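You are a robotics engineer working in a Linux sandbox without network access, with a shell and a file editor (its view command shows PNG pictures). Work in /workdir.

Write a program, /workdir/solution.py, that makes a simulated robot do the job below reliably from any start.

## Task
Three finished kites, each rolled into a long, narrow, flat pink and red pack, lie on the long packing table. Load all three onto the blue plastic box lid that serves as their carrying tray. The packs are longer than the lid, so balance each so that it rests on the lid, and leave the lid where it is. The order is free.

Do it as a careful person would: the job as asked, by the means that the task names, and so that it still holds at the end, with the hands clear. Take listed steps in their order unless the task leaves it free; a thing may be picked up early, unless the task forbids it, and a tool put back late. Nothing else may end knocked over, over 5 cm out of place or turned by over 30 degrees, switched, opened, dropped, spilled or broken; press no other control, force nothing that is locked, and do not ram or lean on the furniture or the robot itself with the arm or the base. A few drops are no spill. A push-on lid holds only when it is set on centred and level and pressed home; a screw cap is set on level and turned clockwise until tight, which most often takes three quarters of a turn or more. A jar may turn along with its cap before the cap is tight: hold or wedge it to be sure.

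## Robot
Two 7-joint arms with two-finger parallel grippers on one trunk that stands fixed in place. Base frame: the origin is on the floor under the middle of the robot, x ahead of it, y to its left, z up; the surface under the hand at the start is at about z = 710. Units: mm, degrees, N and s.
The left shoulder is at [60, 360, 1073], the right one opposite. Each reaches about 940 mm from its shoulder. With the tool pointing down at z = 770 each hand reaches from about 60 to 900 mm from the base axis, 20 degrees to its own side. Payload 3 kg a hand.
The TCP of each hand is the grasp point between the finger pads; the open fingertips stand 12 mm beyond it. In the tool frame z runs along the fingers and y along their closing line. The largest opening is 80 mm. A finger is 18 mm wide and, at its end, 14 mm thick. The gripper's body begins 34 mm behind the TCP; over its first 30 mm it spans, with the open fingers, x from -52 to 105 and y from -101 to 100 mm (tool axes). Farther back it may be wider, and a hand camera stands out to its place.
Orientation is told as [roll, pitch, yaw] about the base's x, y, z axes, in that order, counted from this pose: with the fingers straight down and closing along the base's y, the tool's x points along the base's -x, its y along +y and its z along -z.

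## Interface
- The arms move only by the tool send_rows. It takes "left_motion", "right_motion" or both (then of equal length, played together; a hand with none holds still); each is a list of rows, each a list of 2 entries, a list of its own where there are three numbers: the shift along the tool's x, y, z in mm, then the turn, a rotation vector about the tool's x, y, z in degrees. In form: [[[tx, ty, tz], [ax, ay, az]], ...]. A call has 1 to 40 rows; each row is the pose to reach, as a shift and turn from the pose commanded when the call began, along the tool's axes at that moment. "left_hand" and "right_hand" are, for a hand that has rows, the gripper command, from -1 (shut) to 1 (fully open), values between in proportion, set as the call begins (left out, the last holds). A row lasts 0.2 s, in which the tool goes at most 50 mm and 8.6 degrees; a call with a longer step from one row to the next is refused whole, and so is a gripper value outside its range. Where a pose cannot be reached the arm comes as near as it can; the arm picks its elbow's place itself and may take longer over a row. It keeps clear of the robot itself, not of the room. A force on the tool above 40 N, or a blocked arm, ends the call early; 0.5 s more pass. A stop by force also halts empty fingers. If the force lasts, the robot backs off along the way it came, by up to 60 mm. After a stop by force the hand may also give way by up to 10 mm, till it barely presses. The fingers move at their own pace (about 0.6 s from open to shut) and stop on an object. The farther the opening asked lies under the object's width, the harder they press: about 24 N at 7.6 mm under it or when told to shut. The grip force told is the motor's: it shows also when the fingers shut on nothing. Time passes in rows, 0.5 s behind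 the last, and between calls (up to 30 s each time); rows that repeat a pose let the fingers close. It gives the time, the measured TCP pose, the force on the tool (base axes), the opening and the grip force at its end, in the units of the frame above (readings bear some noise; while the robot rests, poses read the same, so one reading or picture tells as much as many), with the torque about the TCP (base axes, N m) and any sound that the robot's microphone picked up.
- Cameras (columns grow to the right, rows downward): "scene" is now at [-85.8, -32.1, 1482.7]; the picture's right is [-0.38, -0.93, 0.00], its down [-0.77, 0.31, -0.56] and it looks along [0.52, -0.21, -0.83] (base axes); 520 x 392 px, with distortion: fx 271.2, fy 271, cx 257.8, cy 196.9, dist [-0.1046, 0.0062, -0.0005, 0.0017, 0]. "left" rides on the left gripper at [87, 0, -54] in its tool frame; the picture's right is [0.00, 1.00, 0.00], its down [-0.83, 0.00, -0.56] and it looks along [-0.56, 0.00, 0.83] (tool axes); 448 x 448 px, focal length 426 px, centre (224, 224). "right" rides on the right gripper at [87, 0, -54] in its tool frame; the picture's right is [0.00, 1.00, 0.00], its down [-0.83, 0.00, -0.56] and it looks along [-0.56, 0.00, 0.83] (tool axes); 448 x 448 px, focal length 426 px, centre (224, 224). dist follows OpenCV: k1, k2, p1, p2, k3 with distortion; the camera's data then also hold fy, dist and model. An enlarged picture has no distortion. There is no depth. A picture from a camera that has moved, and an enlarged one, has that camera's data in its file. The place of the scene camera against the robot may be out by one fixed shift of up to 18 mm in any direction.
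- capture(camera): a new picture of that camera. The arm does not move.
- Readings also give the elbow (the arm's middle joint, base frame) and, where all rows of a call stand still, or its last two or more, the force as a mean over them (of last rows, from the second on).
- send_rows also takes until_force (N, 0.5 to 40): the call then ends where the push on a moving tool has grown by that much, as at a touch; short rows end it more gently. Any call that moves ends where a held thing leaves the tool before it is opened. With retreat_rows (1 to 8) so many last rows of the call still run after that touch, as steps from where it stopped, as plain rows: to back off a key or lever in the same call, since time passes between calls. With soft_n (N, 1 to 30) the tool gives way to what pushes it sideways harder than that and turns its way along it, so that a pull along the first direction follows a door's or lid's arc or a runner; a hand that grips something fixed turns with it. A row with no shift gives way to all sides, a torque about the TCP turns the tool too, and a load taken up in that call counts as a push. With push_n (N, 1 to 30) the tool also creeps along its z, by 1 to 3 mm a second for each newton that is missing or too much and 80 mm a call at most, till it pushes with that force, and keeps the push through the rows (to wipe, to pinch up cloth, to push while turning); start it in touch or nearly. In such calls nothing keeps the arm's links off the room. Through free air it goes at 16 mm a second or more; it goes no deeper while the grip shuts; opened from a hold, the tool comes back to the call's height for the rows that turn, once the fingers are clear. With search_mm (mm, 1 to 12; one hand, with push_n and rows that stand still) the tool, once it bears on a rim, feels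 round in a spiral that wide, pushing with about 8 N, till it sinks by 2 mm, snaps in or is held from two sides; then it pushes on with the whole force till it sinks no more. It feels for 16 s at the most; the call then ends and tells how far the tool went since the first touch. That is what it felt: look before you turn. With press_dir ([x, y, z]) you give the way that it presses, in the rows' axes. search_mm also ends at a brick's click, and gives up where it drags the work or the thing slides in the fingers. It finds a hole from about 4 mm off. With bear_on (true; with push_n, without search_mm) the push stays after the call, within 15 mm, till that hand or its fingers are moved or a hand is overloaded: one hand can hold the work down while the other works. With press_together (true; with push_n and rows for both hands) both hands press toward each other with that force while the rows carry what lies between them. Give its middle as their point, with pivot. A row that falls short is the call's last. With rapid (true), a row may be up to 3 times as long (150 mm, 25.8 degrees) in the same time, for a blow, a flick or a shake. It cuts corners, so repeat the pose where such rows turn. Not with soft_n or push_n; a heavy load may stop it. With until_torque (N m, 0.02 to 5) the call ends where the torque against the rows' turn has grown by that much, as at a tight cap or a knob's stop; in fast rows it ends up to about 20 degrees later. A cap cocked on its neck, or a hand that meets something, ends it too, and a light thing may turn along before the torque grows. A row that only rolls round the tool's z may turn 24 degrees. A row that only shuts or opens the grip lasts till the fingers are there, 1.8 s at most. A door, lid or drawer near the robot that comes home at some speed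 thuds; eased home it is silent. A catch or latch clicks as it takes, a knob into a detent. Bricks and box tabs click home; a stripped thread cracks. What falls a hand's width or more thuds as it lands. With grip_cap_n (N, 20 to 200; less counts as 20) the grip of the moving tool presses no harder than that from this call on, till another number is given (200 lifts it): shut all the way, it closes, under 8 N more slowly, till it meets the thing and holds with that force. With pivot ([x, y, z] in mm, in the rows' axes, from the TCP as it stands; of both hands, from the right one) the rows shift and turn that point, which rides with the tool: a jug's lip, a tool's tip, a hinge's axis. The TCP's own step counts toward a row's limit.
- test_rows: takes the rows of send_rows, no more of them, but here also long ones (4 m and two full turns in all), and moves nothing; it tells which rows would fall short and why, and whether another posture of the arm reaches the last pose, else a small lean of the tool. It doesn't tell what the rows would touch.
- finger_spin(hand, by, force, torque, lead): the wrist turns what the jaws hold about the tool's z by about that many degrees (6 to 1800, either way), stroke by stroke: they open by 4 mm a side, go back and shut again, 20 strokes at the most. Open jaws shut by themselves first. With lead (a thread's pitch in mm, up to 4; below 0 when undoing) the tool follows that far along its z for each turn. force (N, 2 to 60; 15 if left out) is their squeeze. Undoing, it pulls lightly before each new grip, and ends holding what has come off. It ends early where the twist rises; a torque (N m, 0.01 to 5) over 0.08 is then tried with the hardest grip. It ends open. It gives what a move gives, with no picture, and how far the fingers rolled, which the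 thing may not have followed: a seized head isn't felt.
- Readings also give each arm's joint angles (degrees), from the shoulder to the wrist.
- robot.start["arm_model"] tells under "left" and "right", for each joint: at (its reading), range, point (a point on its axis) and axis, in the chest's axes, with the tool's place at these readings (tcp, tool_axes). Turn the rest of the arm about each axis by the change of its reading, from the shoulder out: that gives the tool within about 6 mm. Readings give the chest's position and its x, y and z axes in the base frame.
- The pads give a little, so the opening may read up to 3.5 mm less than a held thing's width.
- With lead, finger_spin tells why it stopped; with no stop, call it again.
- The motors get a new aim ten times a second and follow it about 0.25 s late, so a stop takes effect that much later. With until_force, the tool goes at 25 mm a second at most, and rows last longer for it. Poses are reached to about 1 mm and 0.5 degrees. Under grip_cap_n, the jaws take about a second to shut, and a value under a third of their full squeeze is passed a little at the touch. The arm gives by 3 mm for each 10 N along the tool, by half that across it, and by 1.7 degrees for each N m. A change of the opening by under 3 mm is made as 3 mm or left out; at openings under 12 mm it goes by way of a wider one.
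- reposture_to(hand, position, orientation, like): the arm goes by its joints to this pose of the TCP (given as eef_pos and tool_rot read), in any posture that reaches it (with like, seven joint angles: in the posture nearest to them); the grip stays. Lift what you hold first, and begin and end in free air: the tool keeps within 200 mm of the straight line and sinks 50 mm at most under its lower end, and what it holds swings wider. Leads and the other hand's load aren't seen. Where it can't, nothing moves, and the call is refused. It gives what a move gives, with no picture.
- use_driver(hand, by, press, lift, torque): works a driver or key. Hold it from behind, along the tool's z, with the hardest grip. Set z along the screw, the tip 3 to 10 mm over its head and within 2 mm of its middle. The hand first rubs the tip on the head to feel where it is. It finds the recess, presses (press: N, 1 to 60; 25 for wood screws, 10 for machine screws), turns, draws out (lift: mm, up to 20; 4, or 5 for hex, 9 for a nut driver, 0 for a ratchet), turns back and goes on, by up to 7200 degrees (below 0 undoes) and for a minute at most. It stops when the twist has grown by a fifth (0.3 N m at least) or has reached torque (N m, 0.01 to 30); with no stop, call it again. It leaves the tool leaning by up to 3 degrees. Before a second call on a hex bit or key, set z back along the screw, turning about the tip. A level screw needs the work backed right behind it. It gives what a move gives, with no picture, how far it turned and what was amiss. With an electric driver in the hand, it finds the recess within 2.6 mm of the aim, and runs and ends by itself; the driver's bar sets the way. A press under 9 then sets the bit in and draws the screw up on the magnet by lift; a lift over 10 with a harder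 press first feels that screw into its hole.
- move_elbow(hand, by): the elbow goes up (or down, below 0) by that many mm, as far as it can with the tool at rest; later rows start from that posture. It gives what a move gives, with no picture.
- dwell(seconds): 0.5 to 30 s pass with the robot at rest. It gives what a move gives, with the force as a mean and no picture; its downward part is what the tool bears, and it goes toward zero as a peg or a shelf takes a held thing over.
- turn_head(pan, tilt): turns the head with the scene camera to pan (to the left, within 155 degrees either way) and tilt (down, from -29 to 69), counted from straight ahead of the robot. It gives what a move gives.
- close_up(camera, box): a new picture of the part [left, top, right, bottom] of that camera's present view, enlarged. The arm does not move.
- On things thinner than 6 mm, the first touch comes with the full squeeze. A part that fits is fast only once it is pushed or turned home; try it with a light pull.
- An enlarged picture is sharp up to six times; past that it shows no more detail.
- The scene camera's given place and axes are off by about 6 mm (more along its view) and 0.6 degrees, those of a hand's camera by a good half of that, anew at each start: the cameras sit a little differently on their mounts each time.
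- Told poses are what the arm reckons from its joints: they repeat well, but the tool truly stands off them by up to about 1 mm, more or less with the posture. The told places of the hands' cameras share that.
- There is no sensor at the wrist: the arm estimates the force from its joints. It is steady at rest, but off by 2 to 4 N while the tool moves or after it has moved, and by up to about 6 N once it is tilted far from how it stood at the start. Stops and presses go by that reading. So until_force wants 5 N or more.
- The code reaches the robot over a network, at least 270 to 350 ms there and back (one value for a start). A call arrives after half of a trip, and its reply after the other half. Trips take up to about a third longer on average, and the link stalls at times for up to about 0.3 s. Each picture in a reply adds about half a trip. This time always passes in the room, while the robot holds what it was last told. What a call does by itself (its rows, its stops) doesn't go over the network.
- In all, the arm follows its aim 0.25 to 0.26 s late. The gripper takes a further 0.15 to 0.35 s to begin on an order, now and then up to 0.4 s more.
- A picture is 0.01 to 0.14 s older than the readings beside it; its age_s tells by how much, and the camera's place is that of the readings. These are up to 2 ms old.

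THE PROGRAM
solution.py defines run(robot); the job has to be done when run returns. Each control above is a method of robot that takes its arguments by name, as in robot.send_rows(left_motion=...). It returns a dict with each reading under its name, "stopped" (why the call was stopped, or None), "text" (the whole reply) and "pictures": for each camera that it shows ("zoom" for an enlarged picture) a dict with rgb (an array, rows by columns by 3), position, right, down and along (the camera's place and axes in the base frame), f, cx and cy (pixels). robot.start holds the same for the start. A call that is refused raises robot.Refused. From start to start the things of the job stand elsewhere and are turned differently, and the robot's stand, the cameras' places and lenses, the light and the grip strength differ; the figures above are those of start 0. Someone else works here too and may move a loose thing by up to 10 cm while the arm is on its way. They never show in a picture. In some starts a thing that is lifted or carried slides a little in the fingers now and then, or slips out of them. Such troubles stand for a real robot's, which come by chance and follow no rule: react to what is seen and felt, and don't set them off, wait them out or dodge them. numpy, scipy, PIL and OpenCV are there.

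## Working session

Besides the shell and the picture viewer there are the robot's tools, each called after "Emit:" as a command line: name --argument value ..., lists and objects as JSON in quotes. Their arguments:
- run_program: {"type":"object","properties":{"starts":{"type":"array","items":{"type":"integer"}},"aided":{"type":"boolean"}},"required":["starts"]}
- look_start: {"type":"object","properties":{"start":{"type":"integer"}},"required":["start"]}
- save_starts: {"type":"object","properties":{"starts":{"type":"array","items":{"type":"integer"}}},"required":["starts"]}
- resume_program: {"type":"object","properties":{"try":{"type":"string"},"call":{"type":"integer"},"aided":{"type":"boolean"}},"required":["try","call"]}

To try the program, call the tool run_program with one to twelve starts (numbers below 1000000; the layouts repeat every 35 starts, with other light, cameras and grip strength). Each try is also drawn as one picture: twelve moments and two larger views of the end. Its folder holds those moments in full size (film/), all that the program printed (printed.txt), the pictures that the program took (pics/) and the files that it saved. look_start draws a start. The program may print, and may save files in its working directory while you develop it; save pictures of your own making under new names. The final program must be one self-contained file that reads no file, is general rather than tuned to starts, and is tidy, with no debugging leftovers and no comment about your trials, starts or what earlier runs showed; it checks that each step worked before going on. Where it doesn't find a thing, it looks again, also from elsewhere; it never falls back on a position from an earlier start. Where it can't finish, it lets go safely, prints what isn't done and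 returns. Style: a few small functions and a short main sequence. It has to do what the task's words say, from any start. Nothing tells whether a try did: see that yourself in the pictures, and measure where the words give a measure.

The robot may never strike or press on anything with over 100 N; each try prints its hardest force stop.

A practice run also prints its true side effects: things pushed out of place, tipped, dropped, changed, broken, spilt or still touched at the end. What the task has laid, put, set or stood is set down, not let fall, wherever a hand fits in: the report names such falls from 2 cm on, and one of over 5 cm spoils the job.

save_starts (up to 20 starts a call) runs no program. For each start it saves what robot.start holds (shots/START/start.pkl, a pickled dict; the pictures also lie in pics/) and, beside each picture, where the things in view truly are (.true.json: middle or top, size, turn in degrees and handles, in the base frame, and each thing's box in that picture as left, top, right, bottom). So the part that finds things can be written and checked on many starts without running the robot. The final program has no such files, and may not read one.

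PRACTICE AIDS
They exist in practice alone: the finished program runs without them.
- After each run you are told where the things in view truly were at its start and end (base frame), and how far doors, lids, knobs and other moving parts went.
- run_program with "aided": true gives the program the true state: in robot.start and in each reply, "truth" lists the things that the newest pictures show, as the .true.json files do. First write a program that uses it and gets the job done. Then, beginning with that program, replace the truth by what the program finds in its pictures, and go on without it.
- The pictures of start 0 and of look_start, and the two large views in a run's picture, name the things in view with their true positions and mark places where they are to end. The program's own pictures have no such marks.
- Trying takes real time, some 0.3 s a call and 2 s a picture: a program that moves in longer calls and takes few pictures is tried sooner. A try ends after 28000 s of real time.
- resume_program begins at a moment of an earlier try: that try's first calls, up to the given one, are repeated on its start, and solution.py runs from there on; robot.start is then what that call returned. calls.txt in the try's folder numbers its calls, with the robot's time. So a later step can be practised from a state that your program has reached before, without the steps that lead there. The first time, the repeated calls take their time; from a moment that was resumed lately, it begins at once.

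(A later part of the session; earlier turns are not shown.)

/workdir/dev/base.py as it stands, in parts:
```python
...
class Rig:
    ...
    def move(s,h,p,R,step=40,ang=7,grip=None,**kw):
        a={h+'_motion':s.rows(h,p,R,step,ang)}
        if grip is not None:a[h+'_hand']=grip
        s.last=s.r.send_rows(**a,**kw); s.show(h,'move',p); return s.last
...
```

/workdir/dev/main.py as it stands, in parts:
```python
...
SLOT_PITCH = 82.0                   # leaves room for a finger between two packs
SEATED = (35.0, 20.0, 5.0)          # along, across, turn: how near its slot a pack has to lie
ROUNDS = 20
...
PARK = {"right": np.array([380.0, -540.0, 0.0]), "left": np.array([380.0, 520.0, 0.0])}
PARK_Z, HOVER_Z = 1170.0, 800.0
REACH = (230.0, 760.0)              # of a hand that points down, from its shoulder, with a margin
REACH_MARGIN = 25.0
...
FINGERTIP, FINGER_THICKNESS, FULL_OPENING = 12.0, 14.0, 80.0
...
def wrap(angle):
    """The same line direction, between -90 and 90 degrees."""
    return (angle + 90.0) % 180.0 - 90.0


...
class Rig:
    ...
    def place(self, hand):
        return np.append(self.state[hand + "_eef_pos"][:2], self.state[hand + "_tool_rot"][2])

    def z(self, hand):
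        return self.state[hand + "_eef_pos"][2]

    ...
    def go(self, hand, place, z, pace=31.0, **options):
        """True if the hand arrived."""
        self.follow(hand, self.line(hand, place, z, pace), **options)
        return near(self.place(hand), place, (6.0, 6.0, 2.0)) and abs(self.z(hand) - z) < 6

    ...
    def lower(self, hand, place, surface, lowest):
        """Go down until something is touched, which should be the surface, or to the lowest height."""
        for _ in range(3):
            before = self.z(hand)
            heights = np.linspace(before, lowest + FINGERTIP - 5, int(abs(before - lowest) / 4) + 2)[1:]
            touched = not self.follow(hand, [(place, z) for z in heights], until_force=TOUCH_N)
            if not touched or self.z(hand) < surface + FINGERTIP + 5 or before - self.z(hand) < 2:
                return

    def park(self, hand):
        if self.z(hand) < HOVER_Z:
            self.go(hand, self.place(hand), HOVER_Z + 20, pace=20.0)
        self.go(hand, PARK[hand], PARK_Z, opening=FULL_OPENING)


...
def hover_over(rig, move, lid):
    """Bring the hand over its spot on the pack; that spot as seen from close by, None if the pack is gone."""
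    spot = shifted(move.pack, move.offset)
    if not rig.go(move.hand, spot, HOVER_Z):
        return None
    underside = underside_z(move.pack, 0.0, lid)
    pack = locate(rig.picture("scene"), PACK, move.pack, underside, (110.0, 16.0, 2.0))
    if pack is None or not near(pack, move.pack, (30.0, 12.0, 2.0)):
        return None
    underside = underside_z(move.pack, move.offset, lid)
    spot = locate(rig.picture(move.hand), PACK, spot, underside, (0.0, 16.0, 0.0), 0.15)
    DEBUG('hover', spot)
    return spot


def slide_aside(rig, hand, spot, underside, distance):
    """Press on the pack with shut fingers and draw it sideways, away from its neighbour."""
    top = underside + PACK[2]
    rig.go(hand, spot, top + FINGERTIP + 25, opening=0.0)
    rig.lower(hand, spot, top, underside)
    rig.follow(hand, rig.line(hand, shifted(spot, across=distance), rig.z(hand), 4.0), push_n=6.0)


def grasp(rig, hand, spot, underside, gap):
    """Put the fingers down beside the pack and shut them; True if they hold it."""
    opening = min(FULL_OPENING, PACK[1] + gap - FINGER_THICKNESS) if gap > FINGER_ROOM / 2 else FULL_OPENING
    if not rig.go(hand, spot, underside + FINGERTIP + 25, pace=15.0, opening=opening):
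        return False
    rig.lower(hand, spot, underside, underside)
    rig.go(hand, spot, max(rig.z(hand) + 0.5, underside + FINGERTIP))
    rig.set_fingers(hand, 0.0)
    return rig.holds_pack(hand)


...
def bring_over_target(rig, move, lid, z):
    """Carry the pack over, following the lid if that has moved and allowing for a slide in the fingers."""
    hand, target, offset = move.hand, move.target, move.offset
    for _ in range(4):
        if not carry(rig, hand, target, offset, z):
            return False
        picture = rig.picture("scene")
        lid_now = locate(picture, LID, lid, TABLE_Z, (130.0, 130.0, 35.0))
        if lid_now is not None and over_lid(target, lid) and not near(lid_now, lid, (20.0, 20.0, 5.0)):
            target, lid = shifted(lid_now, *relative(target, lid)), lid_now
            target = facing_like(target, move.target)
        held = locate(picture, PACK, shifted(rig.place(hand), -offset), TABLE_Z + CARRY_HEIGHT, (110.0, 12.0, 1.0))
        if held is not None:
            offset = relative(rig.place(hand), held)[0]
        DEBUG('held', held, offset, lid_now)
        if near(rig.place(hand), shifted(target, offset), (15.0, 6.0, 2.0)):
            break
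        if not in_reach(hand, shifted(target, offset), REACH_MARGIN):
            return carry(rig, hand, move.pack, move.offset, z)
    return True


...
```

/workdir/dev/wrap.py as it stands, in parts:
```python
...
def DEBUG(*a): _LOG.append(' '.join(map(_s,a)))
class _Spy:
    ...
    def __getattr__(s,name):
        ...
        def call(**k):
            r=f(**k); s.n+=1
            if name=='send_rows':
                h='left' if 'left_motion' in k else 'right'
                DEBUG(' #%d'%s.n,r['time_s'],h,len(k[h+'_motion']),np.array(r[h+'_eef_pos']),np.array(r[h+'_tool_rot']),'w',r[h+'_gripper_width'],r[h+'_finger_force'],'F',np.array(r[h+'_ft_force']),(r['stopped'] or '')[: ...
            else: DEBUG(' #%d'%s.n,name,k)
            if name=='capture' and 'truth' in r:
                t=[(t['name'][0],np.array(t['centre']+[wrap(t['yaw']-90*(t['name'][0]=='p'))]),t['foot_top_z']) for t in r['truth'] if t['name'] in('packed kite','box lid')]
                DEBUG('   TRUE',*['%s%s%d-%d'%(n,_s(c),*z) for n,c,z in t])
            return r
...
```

View /workdir/runs/006_start0/film.png

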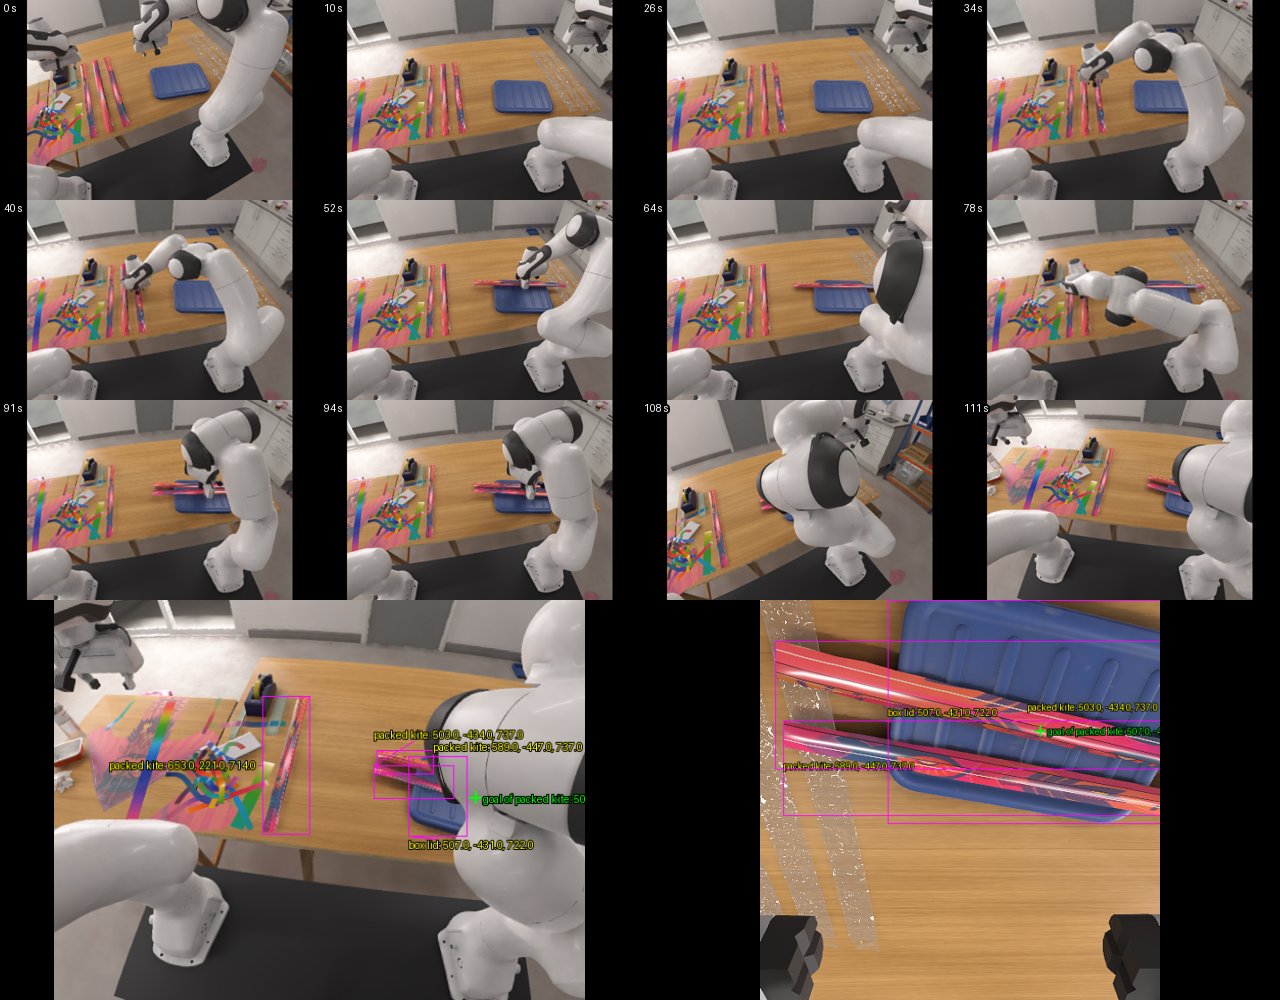

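```bash
cd /workdir/runs; grep -E "^ #|hover|held" 006_start27/log.txt | grep -v capture | cut -c1-130 | sed -n 6,50p; grep -E "^survey|TRUE" 006_start13/log.txt | tail -2;  grep -E "^align" 006_start*/log.txt
```

```text
 #10 22.70 right 13 [380.1 -539.6 1169.9] [-0.3 -0.2 0.4] w 79.90 0.10 F [-1.2 -0.3 -1.1] 
 #11 26.10 left 13 [380.2 520.2 1169.7] [0.0 0.0 -0.3] w 79.90 0.10 F [-0.5 0.8 0.9] 
 #13 33.60 right 26 [655.5 25.2 800.4] [0.1 0.0 0.6] w 79.90 0.00 F [-1.3 0.4 0.2] 
hover [655.4 19.6 0.8]
 #16 36.70 right 6 [655.0 19.8 747.3] [0.1 0.0 0.6] w 79.90 0.00 F [-0.5 0.1 -0.2] 
 #17 39.60 right 10 [655.8 19.7 723.2] [-0.1 0.1 0.9] w 79.90 0.00 F [0.2 -1.5 -0.8] stopped in row 10 (right hand): the force on 
 #18 41.00 right 3 [654.7 19.8 723.2] [-0.2 0.1 0.9] w 79.90 0.10 F [0.0 -1.1 -0.7] 
 #19 43.30 right 5 [654.8 19.5 723.2] [0.3 0.0 0.9] w 47.20 42.00 F [0.1 -0.8 -0.5] 
 #20 45.30 right 6 [655.4 19.0 768.2] [-0.2 0.1 1.0] w 47.20 41.90 F [-0.5 -0.9 -1.4] 
 #21 51.30 right 26 [562.9 -435.0 767.9] [0.0 -0.2 4.7] w 47.20 41.70 F [0.4 0.2 -1.5] 
held [569.0 -422.5 4.2] -7.00 [517.4 -355.3 5.5]
 #23 54.30 right 15 [563.4 -435.0 746.7] [0.1 -0.1 4.7] w 47.20 42.10 F [0.2 -0.9 -0.8] stopped in row 8 (right hand): the force o
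 #24 56.10 right 5 [563.4 -435.0 746.8] [0.1 -0.2 4.7] w 60.10 0.00 F [0.3 -0.5 0.2] 
 #25 58.10 right 6 [563.2 -434.3 819.5] [-0.3 0.5 4.7] w 60.10 0.00 F [-0.6 -0.3 -1.2] 
 #26 62.10 right 16 [378.9 -541.6 1169.2] [0.4 -0.1 0.3] w 79.90 0.10 F [-0.9 -1.6 -1.9] 
 #28 70.30 right 29 [647.1 121.9 797.2] [-0.3 0.1 0.3] w 79.90 0.20 F [-1.4 -0.5 -2.1] 
hover [644.6 119.5 0.5]
 #31 72.90 right 4 [645.3 120.3 755.4] [0.3 -0.1 0.5] w 0.00 29.40 F [-0.4 -1.1 0.1] 
 #32 75.80 right 12 [644.9 119.5 731.1] [-0.2 0.1 0.5] w 0.00 29.30 F [0.4 0.8 -0.4] stopped in row 11 (right hand): the force on 
 #33 78.80 right 11 [645.1 86.8 730.9] [0.1 -0.2 0.6] w 0.00 29.40 F [-0.1 2.7 5.9] 
 #34 81.00 right 7 [644.4 84.8 815.8] [-0.1 -0.1 0.5] w 0.00 28.80 F [0.6 -1.1 -1.7] 
 #35 87.20 right 27 [383.2 -541.5 1170.3] [0.1 0.2 0.3] w 79.90 0.00 F [-0.3 0.2 -1.0] 
 #37 95.20 right 28 [656.3 89.2 799.5] [-0.2 -0.1 0.2] w 79.90 0.10 F [-1.2 -0.4 -0.4] 
hover [655.0 85.0 0.0]
 #40 98.20 right 6 [655.4 84.5 746.5] [0.2 0.0 -0.1] w 79.90 0.20 F [-0.5 -1.0 -2.2] 
 #41 101.10 right 10 [654.7 85.5 723.3] [-0.2 0.1 -0.1] w 79.90 0.10 F [-0.2 -1.0 -1.0] stopped in row 10 (right hand): the force 
 #42 102.50 right 3 [655.2 85.0 723.4] [0.3 0.0 -0.2] w 79.90 0.10 F [-0.5 -1.3 -0.8] 
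 #43 104.80 right 5 [654.8 85.0 723.3] [-0.3 0.1 -0.1] w 47.20 41.60 F [-0.6 -2.4 -1.6] 
 #44 106.80 right 6 [654.8 85.2 768.1] [0.2 0.0 -0.1] w 47.20 41.10 F [-0.2 -0.4 -1.6] 
 #45 112.60 right 25 [557.4 -354.9 769.5] [-0.3 -0.3 4.9] w 47.20 41.70 F [-0.2 0.3 -2.0] 
held [564.7 -346.2 4.7] -7.97 [517.5 -356.3 5.1]
 #47 115.70 right 15 [557.9 -354.9 746.6] [0.2 0.0 5.0] w 47.20 41.40 F [-0.3 0.6 -0.6] stopped in row 8 (right hand): the force o
 #48 117.50 right 5 [557.8 -355.0 746.5] [0.2 0.0 4.9] w 60.10 0.00 F [-0.5 0.5 -1.2] 
 #49 119.50 right 6 [557.4 -354.1 819.9] [-0.2 0.2 4.9] w 60.10 0.10 F [-1.5 -0.4 -1.4] 
 #50 123.70 right 17 [379.4 -540.1 1170.2] [0.1 -0.3 0.0] w 79.90 0.00 F [-0.1 -0.7 -1.5] 
 #52 130.60 left 20 [600.5 185.9 800.3] [0.0 -0.1 0.3] w 79.90 0.10 F [-0.2 0.3 2.0] 
hover [600.5 186.3 0.5]
 #55 133.60 left 6 [600.5 186.0 746.7] [0.0 -0.1 0.7] w 79.90 0.10 F [-0.4 1.2 1.7] 
 #56 136.40 left 10 [600.4 186.6 722.5] [0.0 -0.1 0.7] w 79.90 0.00 F [1.8 -0.1 1.3] stopped in row 10 (left hand): the force on t
 #57 137.80 left 3 [600.3 186.7 722.5] [0.0 -0.1 0.8] w 79.90 0.20 F [1.7 -0.2 1.5] 
 #58 140.10 left 5 [600.4 186.7 722.5] [0.0 -0.1 0.8] w 47.20 41.00 F [0.6 -0.2 2.1] 
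 #59 142.10 left 6 [600.4 186.1 767.5] [0.1 0.4 0.3] w 47.20 41.70 F [0.2 0.6 -0.9] 
 #60 148.30 left 27 [471.6 -279.3 768.0] [-0.1 -0.4 4.7] w 47.20 41.20 F [-0.6 1.1 1.7] 
held [556.0 -267.4 4.2] -85.00 [513.7 -359.5 3.4]
 #62 151.60 left 15 [471.6 -279.9 746.0] [0.0 0.0 4.6] w 47.20 41.60 F [0.2 1.5 1.1] stopped in row 10 (left hand): the force on t
   TRUE p[514.0 -353.0 737.0 82.0]733-741 b[435.0 -292.0 722.0 81.0]710-733 p[432.0 -331.0 737.0 82.0]733-741 p[359.0 -311.0 737.0 80.0]733-741
survey [439.1 -294.2 82.3] ([433.8 -330.5 81.9] [510.4 -351.0 82.3] [362.9 -312.3 80.9])
006_start0/log.txt:align [9.9 6.4 -6.5] (([502.1 -441.1 78.9] [509.2 -431.3 78.5]) ([638.0 122.0 0.4] [646.0 127.0 -0.0]) ([648.4 20.5 0.5] [647.4 27.5 0.1]) ([647.0 222.0 0.4] [650.0 226.0 -0.0]))
006_start13/log.txt:align [-4.6 3.8 -13.6] (([453.8 -304.5 82.4] [436.5 -290.9 81.6]) ([662.0 64.0 0.2] [645.0 64.9 0.0]) ([664.0 -36.0 0.4] [649.0 -37.1 0.2]) ([665.0 163.0 0.0] [648.0 166.0 0.0]))
006_start27/log.txt:align [23.4 -12.5 -10.9] (([502.8 -349.6 4.7] [509.0 -353.2 4.6]) ([639.0 139.0 0.4] [655.9 122.9 -0.4]) ([640.1 39.3 0.8] [656.9 24.2 -0.3]) ([667.0 203.0 0.4] [682.9 185.9 -0.4]))
```

View /workdir/runs/006_start27/film.png

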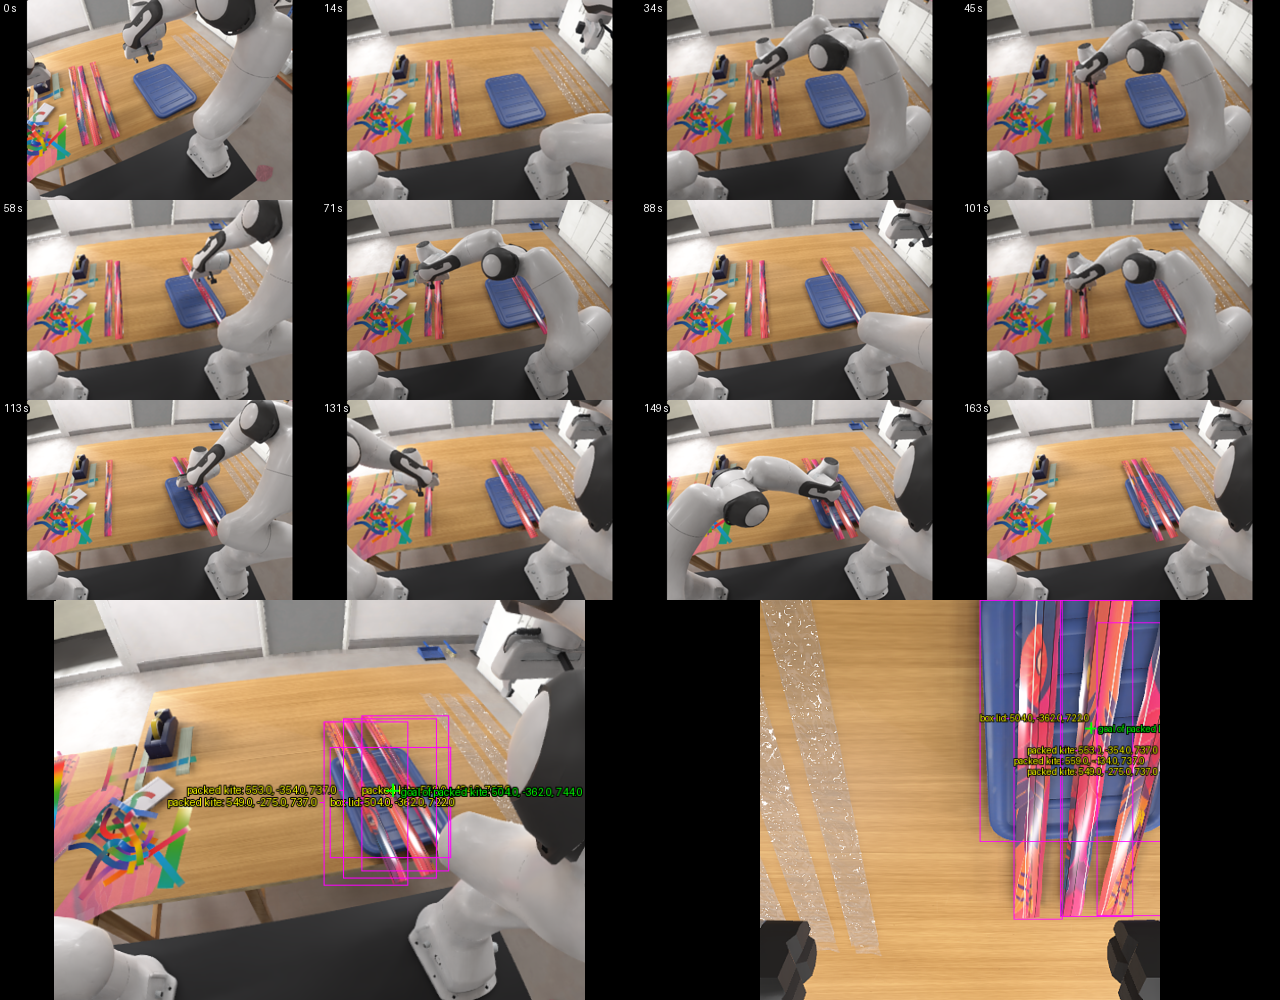

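```bash
cd /workdir; python3 - <<'E'
s=open('dev/main.py').read()
def rep(a,b):
    global s
    assert s.count(a)==1,(s.count(a),a); s=s.replace(a,b)
rep('PARK_Z, HOVER_Z = 1170.0, 800.0\n','PARK_JOINTS = [-28.0, -33.0, 0.0, 135.0, 0.0, 78.0, -28.0]   # elbow up, out of the head\'s view\nPARK_Z, CLEAR_Z, HOVER_Z = 1170.0, 880.0, 800.0\n')
rep('''        if self.z(hand) < HOVER_Z:
            self.go(hand, self.place(hand), HOVER_Z + 20, pace=20.0)
        self.go(hand, PARK[hand], PARK_Z, opening=FULL_OPENING)
''','''        if self.z(hand) < CLEAR_Z:
            self.go(hand, self.place(hand), CLEAR_Z, pace=20.0)
        try:
            self.state = self.robot.reposture_to(hand=hand, position=[*PARK[hand][:2], PARK_Z],
                                                 orientation=[0.0, 0.0, 0.0], like=PARK_JOINTS)
        except self.robot.Refused:
            DEBUG('REFUSED')
            self.go(hand, PARK[hand], PARK_Z)
''')
rep('int(abs(before - lowest) / 4) + 2)','int(abs(before - lowest - FINGERTIP + 5) / 1.3) + 2)')
rep('''    rig.go(hand, spot, max(rig.z(hand) + 0.5, underside + FINGERTIP))
''','')
rep('top + FINGERTIP + 25, opening','top + FINGERTIP + 12, pace=15.0, opening')
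rep('underside + FINGERTIP + 25, pace','underside + FINGERTIP + 18, pace')
rep('(15.0, 6.0, 2.0)','(22.0, 6.0, 2.0)')
rep('SEATED = (35.0,','SEATED = (45.0,')
rep('if not rig.go(move.hand, spot, HOVER_Z):','if not rig.go(move.hand, spot, HOVER_Z, opening=FULL_OPENING):')
open('dev/main.py','w').write(s)
s=open('dev/wrap.py').read()
rep("""            if name=='send_rows':
                h='left' if 'left_motion' in k else 'right'
                DEBUG(' #%d'%s.n,r['time_s'],h,len(k[h+'_motion']),""","""            if name in('send_rows','reposture_to'):
                h=k.get('hand') or ('left' if 'left_motion' in k else 'right')
                DEBUG(' #%d'%s.n,r['time_s'],h,len(k.get(h+'_motion',[])),""")
rep("(r['stopped'] or '')[:110]","'elb',np.array(r[h+'_elbow']),(r['stopped'] or '').replace('the force on the tool changed by as much as was asked','TOUCH').split('; the commanded')[0][:200]")
open('dev/wrap.py','w').write(s)
E
cat dev/main.py dev/wrap.py > solution.py
cat > dev/rep.py <<'E'
import sys,re,glob
for d in sorted(glob.glob(f'/workdir/runs/{sys.argv[1]}*'),key=lambda x:int(x.split('start')[-1])):
    L=open(d+'/log.txt').read().split('\n')
    print('=====',d.split('/')[-1],open(d+'/printed.txt').read().strip()[-70:])
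    out=[]
    for l in L:
        if l.startswith('plan'):
            m=re.search(r'\(\S+ (left|right) (\[.*?\]) (\S+) (\[.*?\])\)',l)
            out.append('\n  '+(f'{m[1][0]}{m[3][:-3]} {m[2]}>{m[4]}' if m else 'end'))
        elif l.startswith(' #') and 'elb' in l:
            t=re.sub(r'.*elb \[.*?\]','',l).strip()
            if t and 'TOUCH' not in t: out.append(l.split()[0]+' '+t)
            elif t: out.append('T'+l.split('[')[1].split(']')[0].split()[2])
        elif l.startswith('REF'): out.append(l)
        elif 'turn_head' in l and '#3 ' not in l: out.append('HEAD')
        elif l.startswith('held'): out.append('h'+l.split()[-4 if l.endswith(']') else -2].split('.')[0])
        elif l.startswith('hover None'): out.append(l)
    print(' '.join(out))
E
```

```text
(no output)
```

Emit:
run_program --starts '[0,1,2,3,4,5,6,7]' --aided true

```text
start 0: the program ran to its end; ended at 398 s after 139 calls; force stops 0; side effects: none; picture: runs/007_start0/film.png
truly, at the start (base frame, mm): packed kite middle [650.0, 20.0, 714.0], turned 90.0 degrees; box lid middle [507.0, -431.0, 722.0], turned 78.0 degrees; packed kite middle [650.0, 120.0, 714.0], turned 90.0 degrees; packed kite middle [653.0, 221.0, 714.0], turned 90.0 degrees; pack of seal bags middle [645.0, 416.0, 716.0], turned 133.0 degrees; wide taped tail middle [449.0, 305.0, 710.0], its own corners [[587.0, 262.0, 710.0], [593.0, 308.0, 710.0], [311.0, 348.0, 710.0], [305.0, 302.0, 710.0]], 100% lying open; curled ribbon middle [629.0, 443.0, 723.0], its own corners [[651.0, 397.0, 722.0], [660.0, 457.0, 726.0], [587.0, 486.0, 721.0], [626.0, 401.0, 724.0]], 100% lying open; curled ribbon middle [604.0, 471.0, 719.0], its own corners [[572.0, 375.0, 710.0], [672.0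, 550.0, 713.0], [585.0, 476.0, 722.0], [552.0, 379.0, 710.0]], 100% lying open; taped tail middle [425.0, 363.0, 710.0], its own corners [[545.0, 440.0, 710.0], [533.0, 457.0, 710.0], [304.0, 286.0, 710.0], [317.0, 269.0, 710.0]], 100% lying open; curled ribbon middle [529.0, 448.0, 710.0], its own corners [[473.0, 361.0, 710.0], [598.0, 529.0, 710.0], [495.0, 437.0, 710.0], [454.0, 371.0, 710.0]], 100% lying open; curled ribbon middle [493.0, 440.0, 715.0], its own corners [[587.0, 452.0, 732.0], [559.0, 484.0, 716.0], [387.0, 416.0, 713.0], [391.0, 395.0, 710.0]], 100% lying open; taped tail middle [422.0, 388.0, 710.0], its own corners [[509.0, 273.0, 710.0], [354.0, 513.0, 710.0], [336.0, 502.0, 710.0], [491.0, 262.0, 710.0]], 100% lying open; wide rainbow ribbon middle [782.0, 424.0, 713.0], its own corners [[820.0, 269.0, 712.0], [781.0, 586.0, 710.0], [748.0, 583.0, 710.0], [783.0, 283.0, 716.0]], 100% lying open; wide pack of sealing strips middle [867.0, 312.0, 713.0], its own corners [[1000.0, 293.0, 711.0], [999.0, 339.0, 711.0], [734.0, 332.0, 711.0], [736.0, 286.0, 711.0]], 100% lying open; curled ribbon middle [468.0, 448.0, 714.0], its own corners [[506.0, 375.0, 712.0], [483.0, 514.0, 724.0], [454.0, 526.0, 711.0], [442.0, 407.0, 711.0]], 100% lying open; curled ribbon middle [480.0, 460.0, 710.0], its own corners [[485.0, 435.0, 710.0], [572.0, 532.0, 710.0], [369.0, 444.0, 710.0], [366.0, 423.0, 710.0]], 100% lying open
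truly, at the end (base frame, mm): packed kite middle [594.0, -447.0, 737.0], turned 169.0 degrees; box lid middle [507.0, -431.0, 722.0], turned 78.0 degrees; packed kite middle [504.0, -417.0, 737.0], turned 165.0 degrees; packed kite middle [607.0, 159.0, 714.0], turned 90.0 degrees
Not done: 1 of the 3 packs are not seated on the lid.

start 1: the program ran to its end; ended at 178 s after 68 calls; force stops 0; side effects: none; picture: runs/007_start1/film.png
truly, at the start (base frame, mm): packed kite middle [849.0, 53.0, 714.0], turned 89.0 degrees; box lid middle [665.0, -244.0, 722.0], turned 52.0 degrees; packed kite middle [700.0, 170.0, 714.0], turned 90.0 degrees; packed kite middle [703.0, 271.0, 714.0], turned 90.0 degrees; wide taped tail middle [499.0, 355.0, 710.0], its own corners [[637.0, 312.0, 710.0], [643.0, 358.0, 710.0], [361.0, 398.0, 710.0], [355.0, 352.0, 710.0]], 100% lying open; taped tail middle [475.0, 413.0, 710.0], its own corners [[595.0, 490.0, 710.0], [582.0, 507.0, 710.0], [354.0, 336.0, 710.0], [367.0, 319.0, 710.0]], 100% lying open; taped tail middle [472.0, 438.0, 710.0], its own corners [[559.0, 323.0, 710.0], [404.0, 563.0, 710.0], [386.0, 552.0, 710.0], [541.0, 312.0, 710.0]], 100% lying open; curled ribbon middle [543.0, 490.0, 715.0], its own corners [[637.0, 502.0, 732.0], [609.0, 534.0, 716.0], [437.0, 466.0, 713.0], [441.0, 445.0, 710.0]], 100% lying open; curled ribbon middle [518.0, 498.0, 714.0], its own corners [[556.0, 425.0, 712.0], [533.0, 564.0, 724.0], [504.0, 576.0, 711.0], [492.0, 457.0, 711.0]], 100% lying open; curled ribbon middle [579.0, 498.0, 710.0], its own corners [[523.0, 411.0, 710.0], [648.0, 579.0, 710.0], [545.0, 487.0, 710.0], [504.0, 421.0, 710.0]], 100% lying open; curled ribbon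 middle [529.0, 510.0, 710.0], its own corners [[535.0, 485.0, 710.0], [622.0, 582.0, 710.0], [419.0, 494.0, 710.0], [416.0, 473.0, 710.0]], 100% lying open; curled ribbon middle [516.0, 529.0, 710.0], its own corners [[480.0, 429.0, 711.0], [588.0, 609.0, 710.0], [498.0, 533.0, 710.0], [460.0, 435.0, 711.0]], 100% lying open; pack of seal bags middle [695.0, 466.0, 716.0], turned 133.0 degrees; curled ribbon middle [679.0, 493.0, 723.0], its own corners [[701.0, 447.0, 722.0], [710.0, 507.0, 726.0], [637.0, 536.0, 721.0], [676.0, 451.0, 724.0]], 100% lying open; curled ribbon middle [509.0, 545.0, 711.0], its own corners [[486.0, 438.0, 710.0], [587.0, 636.0, 711.0], [477.0, 535.0, 710.0], [466.0, 433.0, 713.0]], 100% lying open; curled ribbon middle [510.0, 546.0, 711.0], its own corners [[592.0, 456.0, 710.0], [512.0, 581.0, 711.0], [416.0, 619.0, 710.0], [553.0, 471.0, 711.0]], 100% lying open
truly, at the end (base frame, mm): packed kite middle [732.0, -284.0, 737.0], turned 142.0 degrees; box lid middle [665.0, -244.0, 722.0], turned 52.0 degrees; packed kite middle [666.0, -237.0, 737.0], turned 142.0 degrees; packed kite middle [603.0, -186.0, 737.0], turned 142.0 degrees
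Done: all three packs lie balanced on the lid.

start 2: the program ran to its end; ended at 425 s after 147 calls; force stops 0; side effects: none; picture: runs/007_start2/film.png
truly, at the start (base frame, mm): packed kite middle [789.0, 20.0, 714.0], turned 92.0 degrees; box lid middle [830.0, -304.0, 722.0], turned 33.0 degrees; packed kite middle [695.0, 144.0, 714.0], turned 90.0 degrees; packed kite middle [703.0, 221.0, 714.0], turned 90.0 degrees; wide taped tail middle [499.0, 305.0, 710.0], its own corners [[637.0, 262.0, 710.0], [643.0, 307.0, 710.0], [361.0, 348.0, 710.0], [355.0, 302.0, 710.0]], 100% lying open; taped tail middle [475.0, 363.0, 710.0], its own corners [[595.0, 440.0, 710.0], [583.0, 457.0, 710.0], [354.0, 286.0, 710.0], [367.0, 269.0, 710.0]], 100% lying open; taped tail middle [473.0, 387.0, 710.0], its own corners [[559.0, 273.0, 710.0], [404.0, 513.0, 710.0], [387.0, 502.0, 710.0], [541.0, 261.0, 710.0]], 100% lying open; curled ribbon middle [543.0, 440.0, 715.0], its own corners [[637.0, 452.0, 732.0], [609.0, 484.0, 716.0], [437.0, 416.0, 713.0], [441.0, 395.0, 710.0]], 100% lying open; curled ribbon middle [519.0, 448.0, 714.0], its own corners [[556.0, 375.0, 712.0], [533.0, 514.0, 724.0], [504.0, 526.0, 711.0], [492.0, 407.0, 711.0]], 100% lying open; curled ribbon middle [530.0, 460.0, 710.0], its own corners [[535.0, 435.0, 710.0], [623.0, 532.0, 710.0], [419.0, 444.0, 710.0], [417.0, 423.0, 710.0]], 100% lying open; curled ribbon middle [579.0, 448.0, 710.0], its own corners [[523.0, 361.0, 710.0], [648.0, 529.0, 710.0], [545.0, 437.0, 710.0], [504.0, 371.0, 710.0]], 100% lying open; curled ribbon middle [517.0, 479.0, 710.0], its own corners [[480.0, 379.0, 711.0], [589.0, 558.0, 710.0], [498.0, 483.0, 710.0], [460.0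, 385.0, 711.0]], 100% lying open; curled ribbon middle [509.0, 495.0, 711.0], its own corners [[486.0, 388.0, 710.0], [588.0, 586.0, 711.0], [477.0, 484.0, 710.0], [466.0, 383.0, 713.0]], 100% lying open; curled ribbon middle [511.0, 496.0, 711.0], its own corners [[592.0, 405.0, 710.0], [512.0, 531.0, 711.0], [416.0, 569.0, 710.0], [553.0, 421.0, 711.0]], 100% lying open; curled ribbon middle [680.0, 443.0, 723.0], its own corners [[701.0, 396.0, 722.0], [711.0, 457.0, 726.0], [637.0, 486.0, 721.0], [676.0, 401.0, 724.0]], 100% lying open; pack of seal bags middle [696.0, 416.0, 716.0], turned 133.0 degrees
truly, at the end (base frame, mm): packed kite middle [847.0, -295.0, 737.0], turned 121.0 degrees; box lid middle [831.0, -304.0, 722.0], turned 33.0 degrees; packed kite middle [895.0, -345.0, 741.0], turned 125.0 degrees; packed kite middle [602.0, 160.0, 714.0], turned 90.0 degrees
Not done: 1 of the 3 packs are not seated on the lid.

start 3: the program ran to its end; ended at 201 s after 79 calls; force stops 0; side effects: none; picture: runs/007_start3/film.png
truly, at the start (base frame, mm): packed kite middle [650.0, 20.0, 714.0], turned 90.0 degrees; box lid middle [887.0, -211.0, 722.0], turned 174.0 degrees; packed kite middle [650.0, 120.0, 714.0], turned 90.0 degrees; packed kite middle [653.0, 221.0, 714.0], turned 90.0 degrees; wide taped tail middle [449.0, 305.0, 710.0], its own corners [[587.0, 262.0, 710.0], [593.0, 307.0, 710.0], [311.0, 348.0, 710.0], [305.0, 302.0, 710.0]], 100% lying open; taped tail middle [425.0, 363.0, 710.0], its own corners [[545.0, 440.0, 710.0], [533.0, 457.0, 710.0], [304.0, 286.0, 710.0], [317.0, 269.0, 710.0]], 100% lying open; taped tail middle [423.0, 387.0, 710.0], its own corners [[509.0, 273.0, 710.0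], [354.0, 513.0, 710.0], [337.0, 502.0, 710.0], [491.0, 261.0, 710.0]], 100% lying open; curled ribbon middle [493.0, 440.0, 715.0], its own corners [[587.0, 452.0, 732.0], [559.0, 484.0, 716.0], [387.0, 416.0, 713.0], [391.0, 395.0, 710.0]], 100% lying open; curled ribbon middle [469.0, 448.0, 714.0], its own corners [[506.0, 375.0, 712.0], [483.0, 514.0, 724.0], [454.0, 526.0, 711.0], [442.0, 407.0, 711.0]], 100% lying open; curled ribbon middle [529.0, 448.0, 710.0], its own corners [[473.0, 361.0, 710.0], [598.0, 529.0, 710.0], [495.0, 437.0, 710.0], [454.0, 371.0, 710.0]], 100% lying open; curled ribbon middle [480.0, 460.0, 710.0], its own corners [[485.0, 435.0, 710.0], [573.0, 532.0, 710.0], [369.0, 444.0, 710.0], [367.0, 423.0, 710.0]], 100% lying open; pack of seal bags middle [646.0, 416.0, 716.0], turned 133.0 degrees; curled ribbon middle [630.0, 443.0, 723.0], its own corners [[651.0, 396.0, 722.0], [661.0, 457.0, 726.0], [587.0, 486.0, 721.0], [626.0, 401.0, 724.0]], 100% lying open; curled ribbon middle [467.0, 479.0, 710.0], its own corners [[430.0, 379.0, 711.0], [539.0, 558.0, 710.0], [448.0, 483.0, 710.0], [410.0, 385.0, 711.0]], 100% lying open; curled ribbon middle [604.0, 471.0, 719.0], its own corners [[573.0, 375.0, 710.0], [672.0, 550.0, 713.0], [585.0, 476.0, 722.0], [552.0, 379.0, 710.0]], 100% lying open; curled ribbon middle [459.0, 495.0, 711.0], its own corners [[436.0, 388.0, 710.0], [538.0, 586.0, 711.0], [427.0, 484.0, 710.0], [416.0, 383.0, 713.0]], 100% lying open
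truly, at the end (base frame, mm): packed kite middle [912.0, -295.0, 737.0], turned 85.0 degrees; box lid middle [888.0, -211.0, 722.0], turned 174.0 degrees; packed kite middle [906.0, -213.0, 737.0], turned 84.0 degrees; packed kite middle [917.0, -130.0, 737.0], turned 84.0 degrees
Done: all three packs lie balanced on the lid.

start 4: the program ran to its end; ended at 201 s after 77 calls; force stops 0; side effects: none; picture: runs/007_start4/film.png
truly, at the start (base frame, mm): packed kite middle [650.0, 70.0, 714.0], turned 90.0 degrees; box lid middle [884.0, -204.0, 722.0], turned 101.0 degrees; packed kite middle [643.0, 189.0, 714.0], turned 87.0 degrees; packed kite middle [653.0, 271.0, 714.0], turned 90.0 degrees; pack of seal bags middle [645.0, 466.0, 716.0], turned 133.0 degrees; curled ribbon middle [629.0, 493.0, 723.0], its own corners [[651.0, 447.0, 722.0], [660.0, 507.0, 726.0], [587.0, 536.0, 721.0], [626.0, 451.0, 724.0]], 100% lying open; wide taped tail middle [449.0, 355.0, 710.0], its own corners [[587.0, 312.0, 710.0], [593.0, 358.0, 710.0], [311.0, 398.0, 710.0], [305.0, 352.0, 710.0]], 100% lying open; curled ribbon middle [604.0, 521.0, 719.0], its own corners [[572.0, 425.0, 710.0], [672.0, 600.0, 713.0], [585.0, 526.0, 722.0], [552.0, 429.0, 710.0]], 100% lying open; curled ribbon middle [529.0, 498.0, 710.0], its own corners [[473.0, 411.0, 710.0], [598.0, 579.0, 710.0], [495.0, 487.0, 710.0], [454.0, 421.0, 710.0]], 100% lying open; curled ribbon middle [493.0, 490.0, 715.0], its own corners [[587.0, 502.0, 732.0], [559.0, 534.0, 716.0], [387.0, 466.0, 713.0], [391.0, 445.0, 710.0]], 100% lying open; taped tail middle [425.0, 413.0, 710.0], its own corners [[545.0, 490.0, 710.0], [532.0, 507.0, 710.0], [304.0, 336.0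, 710.0], [317.0, 319.0, 710.0]], 100% lying open; taped tail middle [422.0, 438.0, 710.0], its own corners [[509.0, 323.0, 710.0], [354.0, 563.0, 710.0], [336.0, 552.0, 710.0], [491.0, 312.0, 710.0]], 100% lying open; curled ribbon middle [468.0, 498.0, 714.0], its own corners [[506.0, 425.0, 712.0], [483.0, 564.0, 724.0], [454.0, 576.0, 711.0], [442.0, 457.0, 711.0]], 100% lying open; wide rainbow ribbon middle [782.0, 474.0, 713.0], its own corners [[820.0, 319.0, 712.0], [781.0, 636.0, 710.0], [748.0, 633.0, 710.0], [783.0, 333.0, 716.0]], 100% lying open; curled ribbon middle [479.0, 510.0, 710.0], its own corners [[485.0, 485.0, 710.0], [572.0, 582.0, 710.0], [369.0, 494.0, 710.0], [366.0, 473.0, 710.0]], 100% lying open; curled ribbon middle [466.0, 529.0, 710.0], its own corners [[430.0, 429.0, 711.0], [538.0, 609.0, 710.0], [448.0, 533.0, 710.0], [410.0, 435.0, 711.0]], 100% lying open
truly, at the end (base frame, mm): packed kite middle [900.0, -281.0, 737.0], turned 100.0 degrees; box lid middle [884.0, -204.0, 722.0], turned 101.0 degrees; packed kite middle [884.0, -199.0, 737.0], turned 101.0 degrees; packed kite middle [870.0, -120.0, 737.0], turned 100.0 degrees
Done: all three packs lie balanced on the lid.

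start 5: the program ran to its end; ended at 141 s after 58 calls; force stops 0; side effects: none; picture: runs/007_start5/film.png
truly, at the start (base frame, mm): packed kite middle [715.0, 60.0, 714.0], turned 90.0 degrees; box lid middle [609.0, -259.0, 722.0], turned 46.0 degrees; packed kite middle [700.0, 170.0, 714.0], turned 90.0 degrees; packed kite middle [703.0, 271.0, 714.0], turned 90.0 degrees; wide taped tail middle [499.0, 355.0, 710.0], its own corners [[637.0, 312.0, 710.0], [643.0, 358.0, 710.0], [361.0, 398.0, 710.0], [355.0, 352.0, 710.0]], 100% lying open; taped tail middle [475.0, 413.0, 710.0], its own corners [[595.0, 490.0, 710.0], [582.0, 507.0, 710.0], [354.0, 336.0, 710.0], [367.0, 319.0, 710.0]], 100% lying open; taped tail middle [472.0, 438.0, 710.0], its own corners [[559.0, 323.0, 710.0], [404.0, 563.0, 710.0], [386.0, 552.0, 710.0], [541.0, 312.0, 710.0]], 100% lying open; curled ribbon middle [543.0, 490.0, 715.0], its own corners [[637.0, 502.0, 732.0], [609.0, 534.0, 716.0], [437.0, 466.0, 713.0], [441.0, 445.0, 710.0]], 100% lying open; curled ribbon middle [518.0, 498.0, 714.0], its own corners [[556.0, 425.0, 712.0], [533.0, 564.0, 724.0], [504.0, 576.0, 711.0], [492.0, 457.0, 711.0]], 100% lying open; curled ribbon middle [529.0, 510.0, 710.0], its own corners [[535.0, 485.0, 710.0], [622.0, 582.0, 710.0], [419.0, 494.0, 710.0], [416.0, 473.0, 710.0]], 100% lying open; curled ribbon middle [579.0, 498.0, 710.0], its own corners [[523.0, 411.0, 710.0], [648.0, 579.0, 710.0], [545.0, 487.0, 710.0], [504.0, 421.0, 710.0]], 100% lying open; curled ribbon middle [516.0, 529.0, 710.0], its own corners [[480.0, 429.0, 711.0], [588.0, 609.0, 710.0], [498.0, 533.0, 710.0], [460.0, 435.0, 711.0]], 100% lying open; curled ribbon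 middle [509.0, 545.0, 711.0], its own corners [[486.0, 438.0, 710.0], [587.0, 636.0, 711.0], [477.0, 535.0, 710.0], [466.0, 433.0, 713.0]], 100% lying open; curled ribbon middle [510.0, 546.0, 711.0], its own corners [[592.0, 456.0, 710.0], [512.0, 581.0, 711.0], [416.0, 619.0, 710.0], [553.0, 471.0, 711.0]], 100% lying open; printed film offcut middle [386.0, 541.0, 710.0], its own corners [[465.0, 456.0, 710.0], [461.0, 609.0, 710.0], [317.0, 699.0, 710.0], [346.0, 414.0, 710.0]], 100% lying open; pack of seal bags middle [695.0, 466.0, 716.0], turned 133.0 degrees
truly, at the end (base frame, mm): packed kite middle [675.0, -315.0, 737.0], turned 135.0 degrees; box lid middle [610.0, -259.0, 722.0], turned 46.0 degrees; packed kite middle [615.0, -258.0, 737.0], turned 135.0 degrees; packed kite middle [561.0, -198.0, 737.0], turned 136.0 degrees
Not done: the lid was not found.

start 6: the program ran to its end; ended at 144 s after 54 calls; force stops 0; side effects: none; picture: runs/007_start6/film.png
truly, at the start (base frame, mm): packed kite middle [600.0, 20.0, 714.0], turned 90.0 degrees; box lid middle [455.0, -415.0, 722.0], turned -121.0 degrees; packed kite middle [600.0, 120.0, 714.0], turned 90.0 degrees; packed kite middle [603.0, 221.0, 714.0], turned 90.0 degrees; pack of seal bags middle [595.0, 416.0, 716.0], turned 133.0 degrees; curled ribbon middle [579.0, 443.0, 723.0], its own corners [[601.0, 397.0, 722.0], [610.0, 457.0, 726.0], [537.0, 486.0, 721.0], [576.0, 401.0, 724.0]], 100% lying open; curled ribbon middle [554.0, 471.0, 719.0], its own corners [[522.0, 375.0, 710.0], [622.0, 550.0, 713.0], [535.0, 476.0, 722.0], [502.0, 379.0, 710.0]], 100% lying open; wide rainbow ribbon middle [732.0, 424.0, 713.0], its own corners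 [[770.0, 269.0, 712.0], [731.0, 586.0, 710.0], [698.0, 583.0, 710.0], [733.0, 283.0, 716.0]], 100% lying open; curled ribbon middle [479.0, 448.0, 710.0], its own corners [[423.0, 361.0, 710.0], [548.0, 529.0, 710.0], [445.0, 437.0, 710.0], [404.0, 371.0, 710.0]], 100% lying open; wide taped tail middle [399.0, 305.0, 710.0], its own corners [[537.0, 262.0, 710.0], [543.0, 308.0, 710.0], [261.0, 348.0, 710.0], [255.0, 302.0, 710.0]], 100% lying open; curled ribbon middle [443.0, 440.0, 715.0], its own corners [[537.0, 452.0, 732.0], [509.0, 484.0, 716.0], [337.0, 416.0, 713.0], [341.0, 395.0, 710.0]], 100% lying open; wide pack of sealing strips middle [817.0, 312.0, 713.0], its own corners [[950.0, 293.0, 711.0], [949.0, 339.0, 711.0], [684.0, 332.0, 711.0], [686.0, 286.0, 711.0]], 100% lying open; taped tail middle [375.0, 363.0, 710.0], its own corners [[495.0, 440.0, 710.0], [483.0, 457.0, 710.0], [254.0, 286.0, 710.0], [267.0, 269.0, 710.0]], 100% lying open; curled ribbon middle [418.0, 448.0, 714.0], its own corners [[456.0, 375.0, 712.0], [433.0, 514.0, 724.0], [404.0, 526.0, 711.0], [392.0, 407.0, 711.0]], 100% lying open; curled ribbon middle [430.0, 460.0, 710.0], its own corners [[435.0, 435.0, 710.0], [522.0, 532.0, 710.0], [319.0, 444.0, 710.0], [316.0, 423.0, 710.0]], 100% lying open; taped tail middle [372.0, 387.0, 710.0], its own corners [[459.0, 273.0, 710.0], [304.0, 513.0, 710.0], [286.0, 502.0, 710.0], [441.0, 262.0, 710.0]], 100% lying open
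truly, at the end (base frame, mm): packed kite middle [535.0, -454.0, 737.0], turned 150.0 degrees; box lid middle [457.0, -416.0, 722.0], turned -121.0 degrees; packed kite middle [464.0, -412.0, 737.0], turned 150.0 degrees; packed kite middle [392.0, -371.0, 737.0], turned 151.0 degrees
Done: all three packs lie balanced on the lid.

start 7: the program ran to its end; ended at 390 s after 139 calls; force stops 0; side effects: none; picture: runs/007_start7/film.png
truly, at the start (base frame, mm): packed kite middle [650.0, 20.0, 714.0], turned 90.0 degrees; box lid middle [745.0, -470.0, 722.0], turned 154.0 degrees; packed kite middle [664.0, 96.0, 714.0], turned 93.0 degrees; packed kite middle [653.0, 221.0, 714.0], turned 90.0 degrees; wide taped tail middle [449.0, 305.0, 710.0], its own corners [[587.0, 262.0, 710.0], [593.0, 308.0, 710.0], [311.0, 348.0, 710.0], [305.0, 302.0, 710.0]], 100% lying open; pack of seal bags middle [645.0, 416.0, 716.0], turned 133.0 degrees; taped tail middle [425.0, 363.0, 710.0], its own corners [[545.0, 440.0, 710.0], [533.0, 457.0, 710.0], [304.0, 286.0, 710.0], [317.0, 269.0, 710.0]], 100% lying open; curled ribbon middle [629.0, 443.0, 723.0], its own corners [[651.0, 397.0, 722.0], [660.0, 457.0, 726.0], [587.0, 486.0, 721.0], [626.0, 401.0, 724.0]], 100% lying open; taped tail middle [422.0, 388.0, 710.0], its own corners [[509.0, 273.0, 710.0], [354.0, 513.0, 710.0], [336.0, 502.0, 710.0], [491.0, 262.0, 710.0]], 100% lying open; curled ribbon middle [493.0, 440.0, 715.0], its own corners [[587.0, 452.0, 732.0], [559.0, 484.0, 716.0], [387.0, 416.0, 713.0], [391.0, 395.0, 710.0]], 100% lying open; curled ribbon middle [529.0, 448.0, 710.0], its own corners [[473.0, 361.0, 710.0], [598.0, 529.0, 710.0], [495.0, 437.0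, 710.0], [454.0, 371.0, 710.0]], 100% lying open; curled ribbon middle [604.0, 471.0, 719.0], its own corners [[572.0, 375.0, 710.0], [672.0, 550.0, 713.0], [585.0, 476.0, 722.0], [552.0, 379.0, 710.0]], 100% lying open; curled ribbon middle [468.0, 448.0, 714.0], its own corners [[506.0, 375.0, 712.0], [483.0, 514.0, 724.0], [454.0, 526.0, 711.0], [442.0, 407.0, 711.0]], 100% lying open; curled ribbon middle [480.0, 460.0, 710.0], its own corners [[485.0, 435.0, 710.0], [572.0, 532.0, 710.0], [369.0, 444.0, 710.0], [366.0, 423.0, 710.0]], 100% lying open; curled ribbon middle [466.0, 479.0, 710.0], its own corners [[430.0, 379.0, 711.0], [539.0, 559.0, 710.0], [448.0, 483.0, 710.0], [410.0, 385.0, 711.0]], 100% lying open; wide rainbow ribbon middle [782.0, 424.0, 713.0], its own corners [[820.0, 269.0, 712.0], [781.0, 586.0, 710.0], [748.0, 583.0, 710.0], [783.0, 283.0, 716.0]], 100% lying open
truly, at the end (base frame, mm): packed kite middle [709.0, -547.0, 737.0], turned 64.0 degrees; box lid middle [745.0, -470.0, 722.0], turned 154.0 degrees; packed kite middle [744.0, -474.0, 737.0], turned 64.0 degrees; packed kite middle [605.0, 160.0, 714.0], turned 91.0 degrees
truly, parts that move: tape reel turns from 0 (shut) to 360 (open) degrees: 0 at the start, 0 to 0 on the way, 0 at the end
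Not done: 1 of the 3 packs are not seated on the lid.
```

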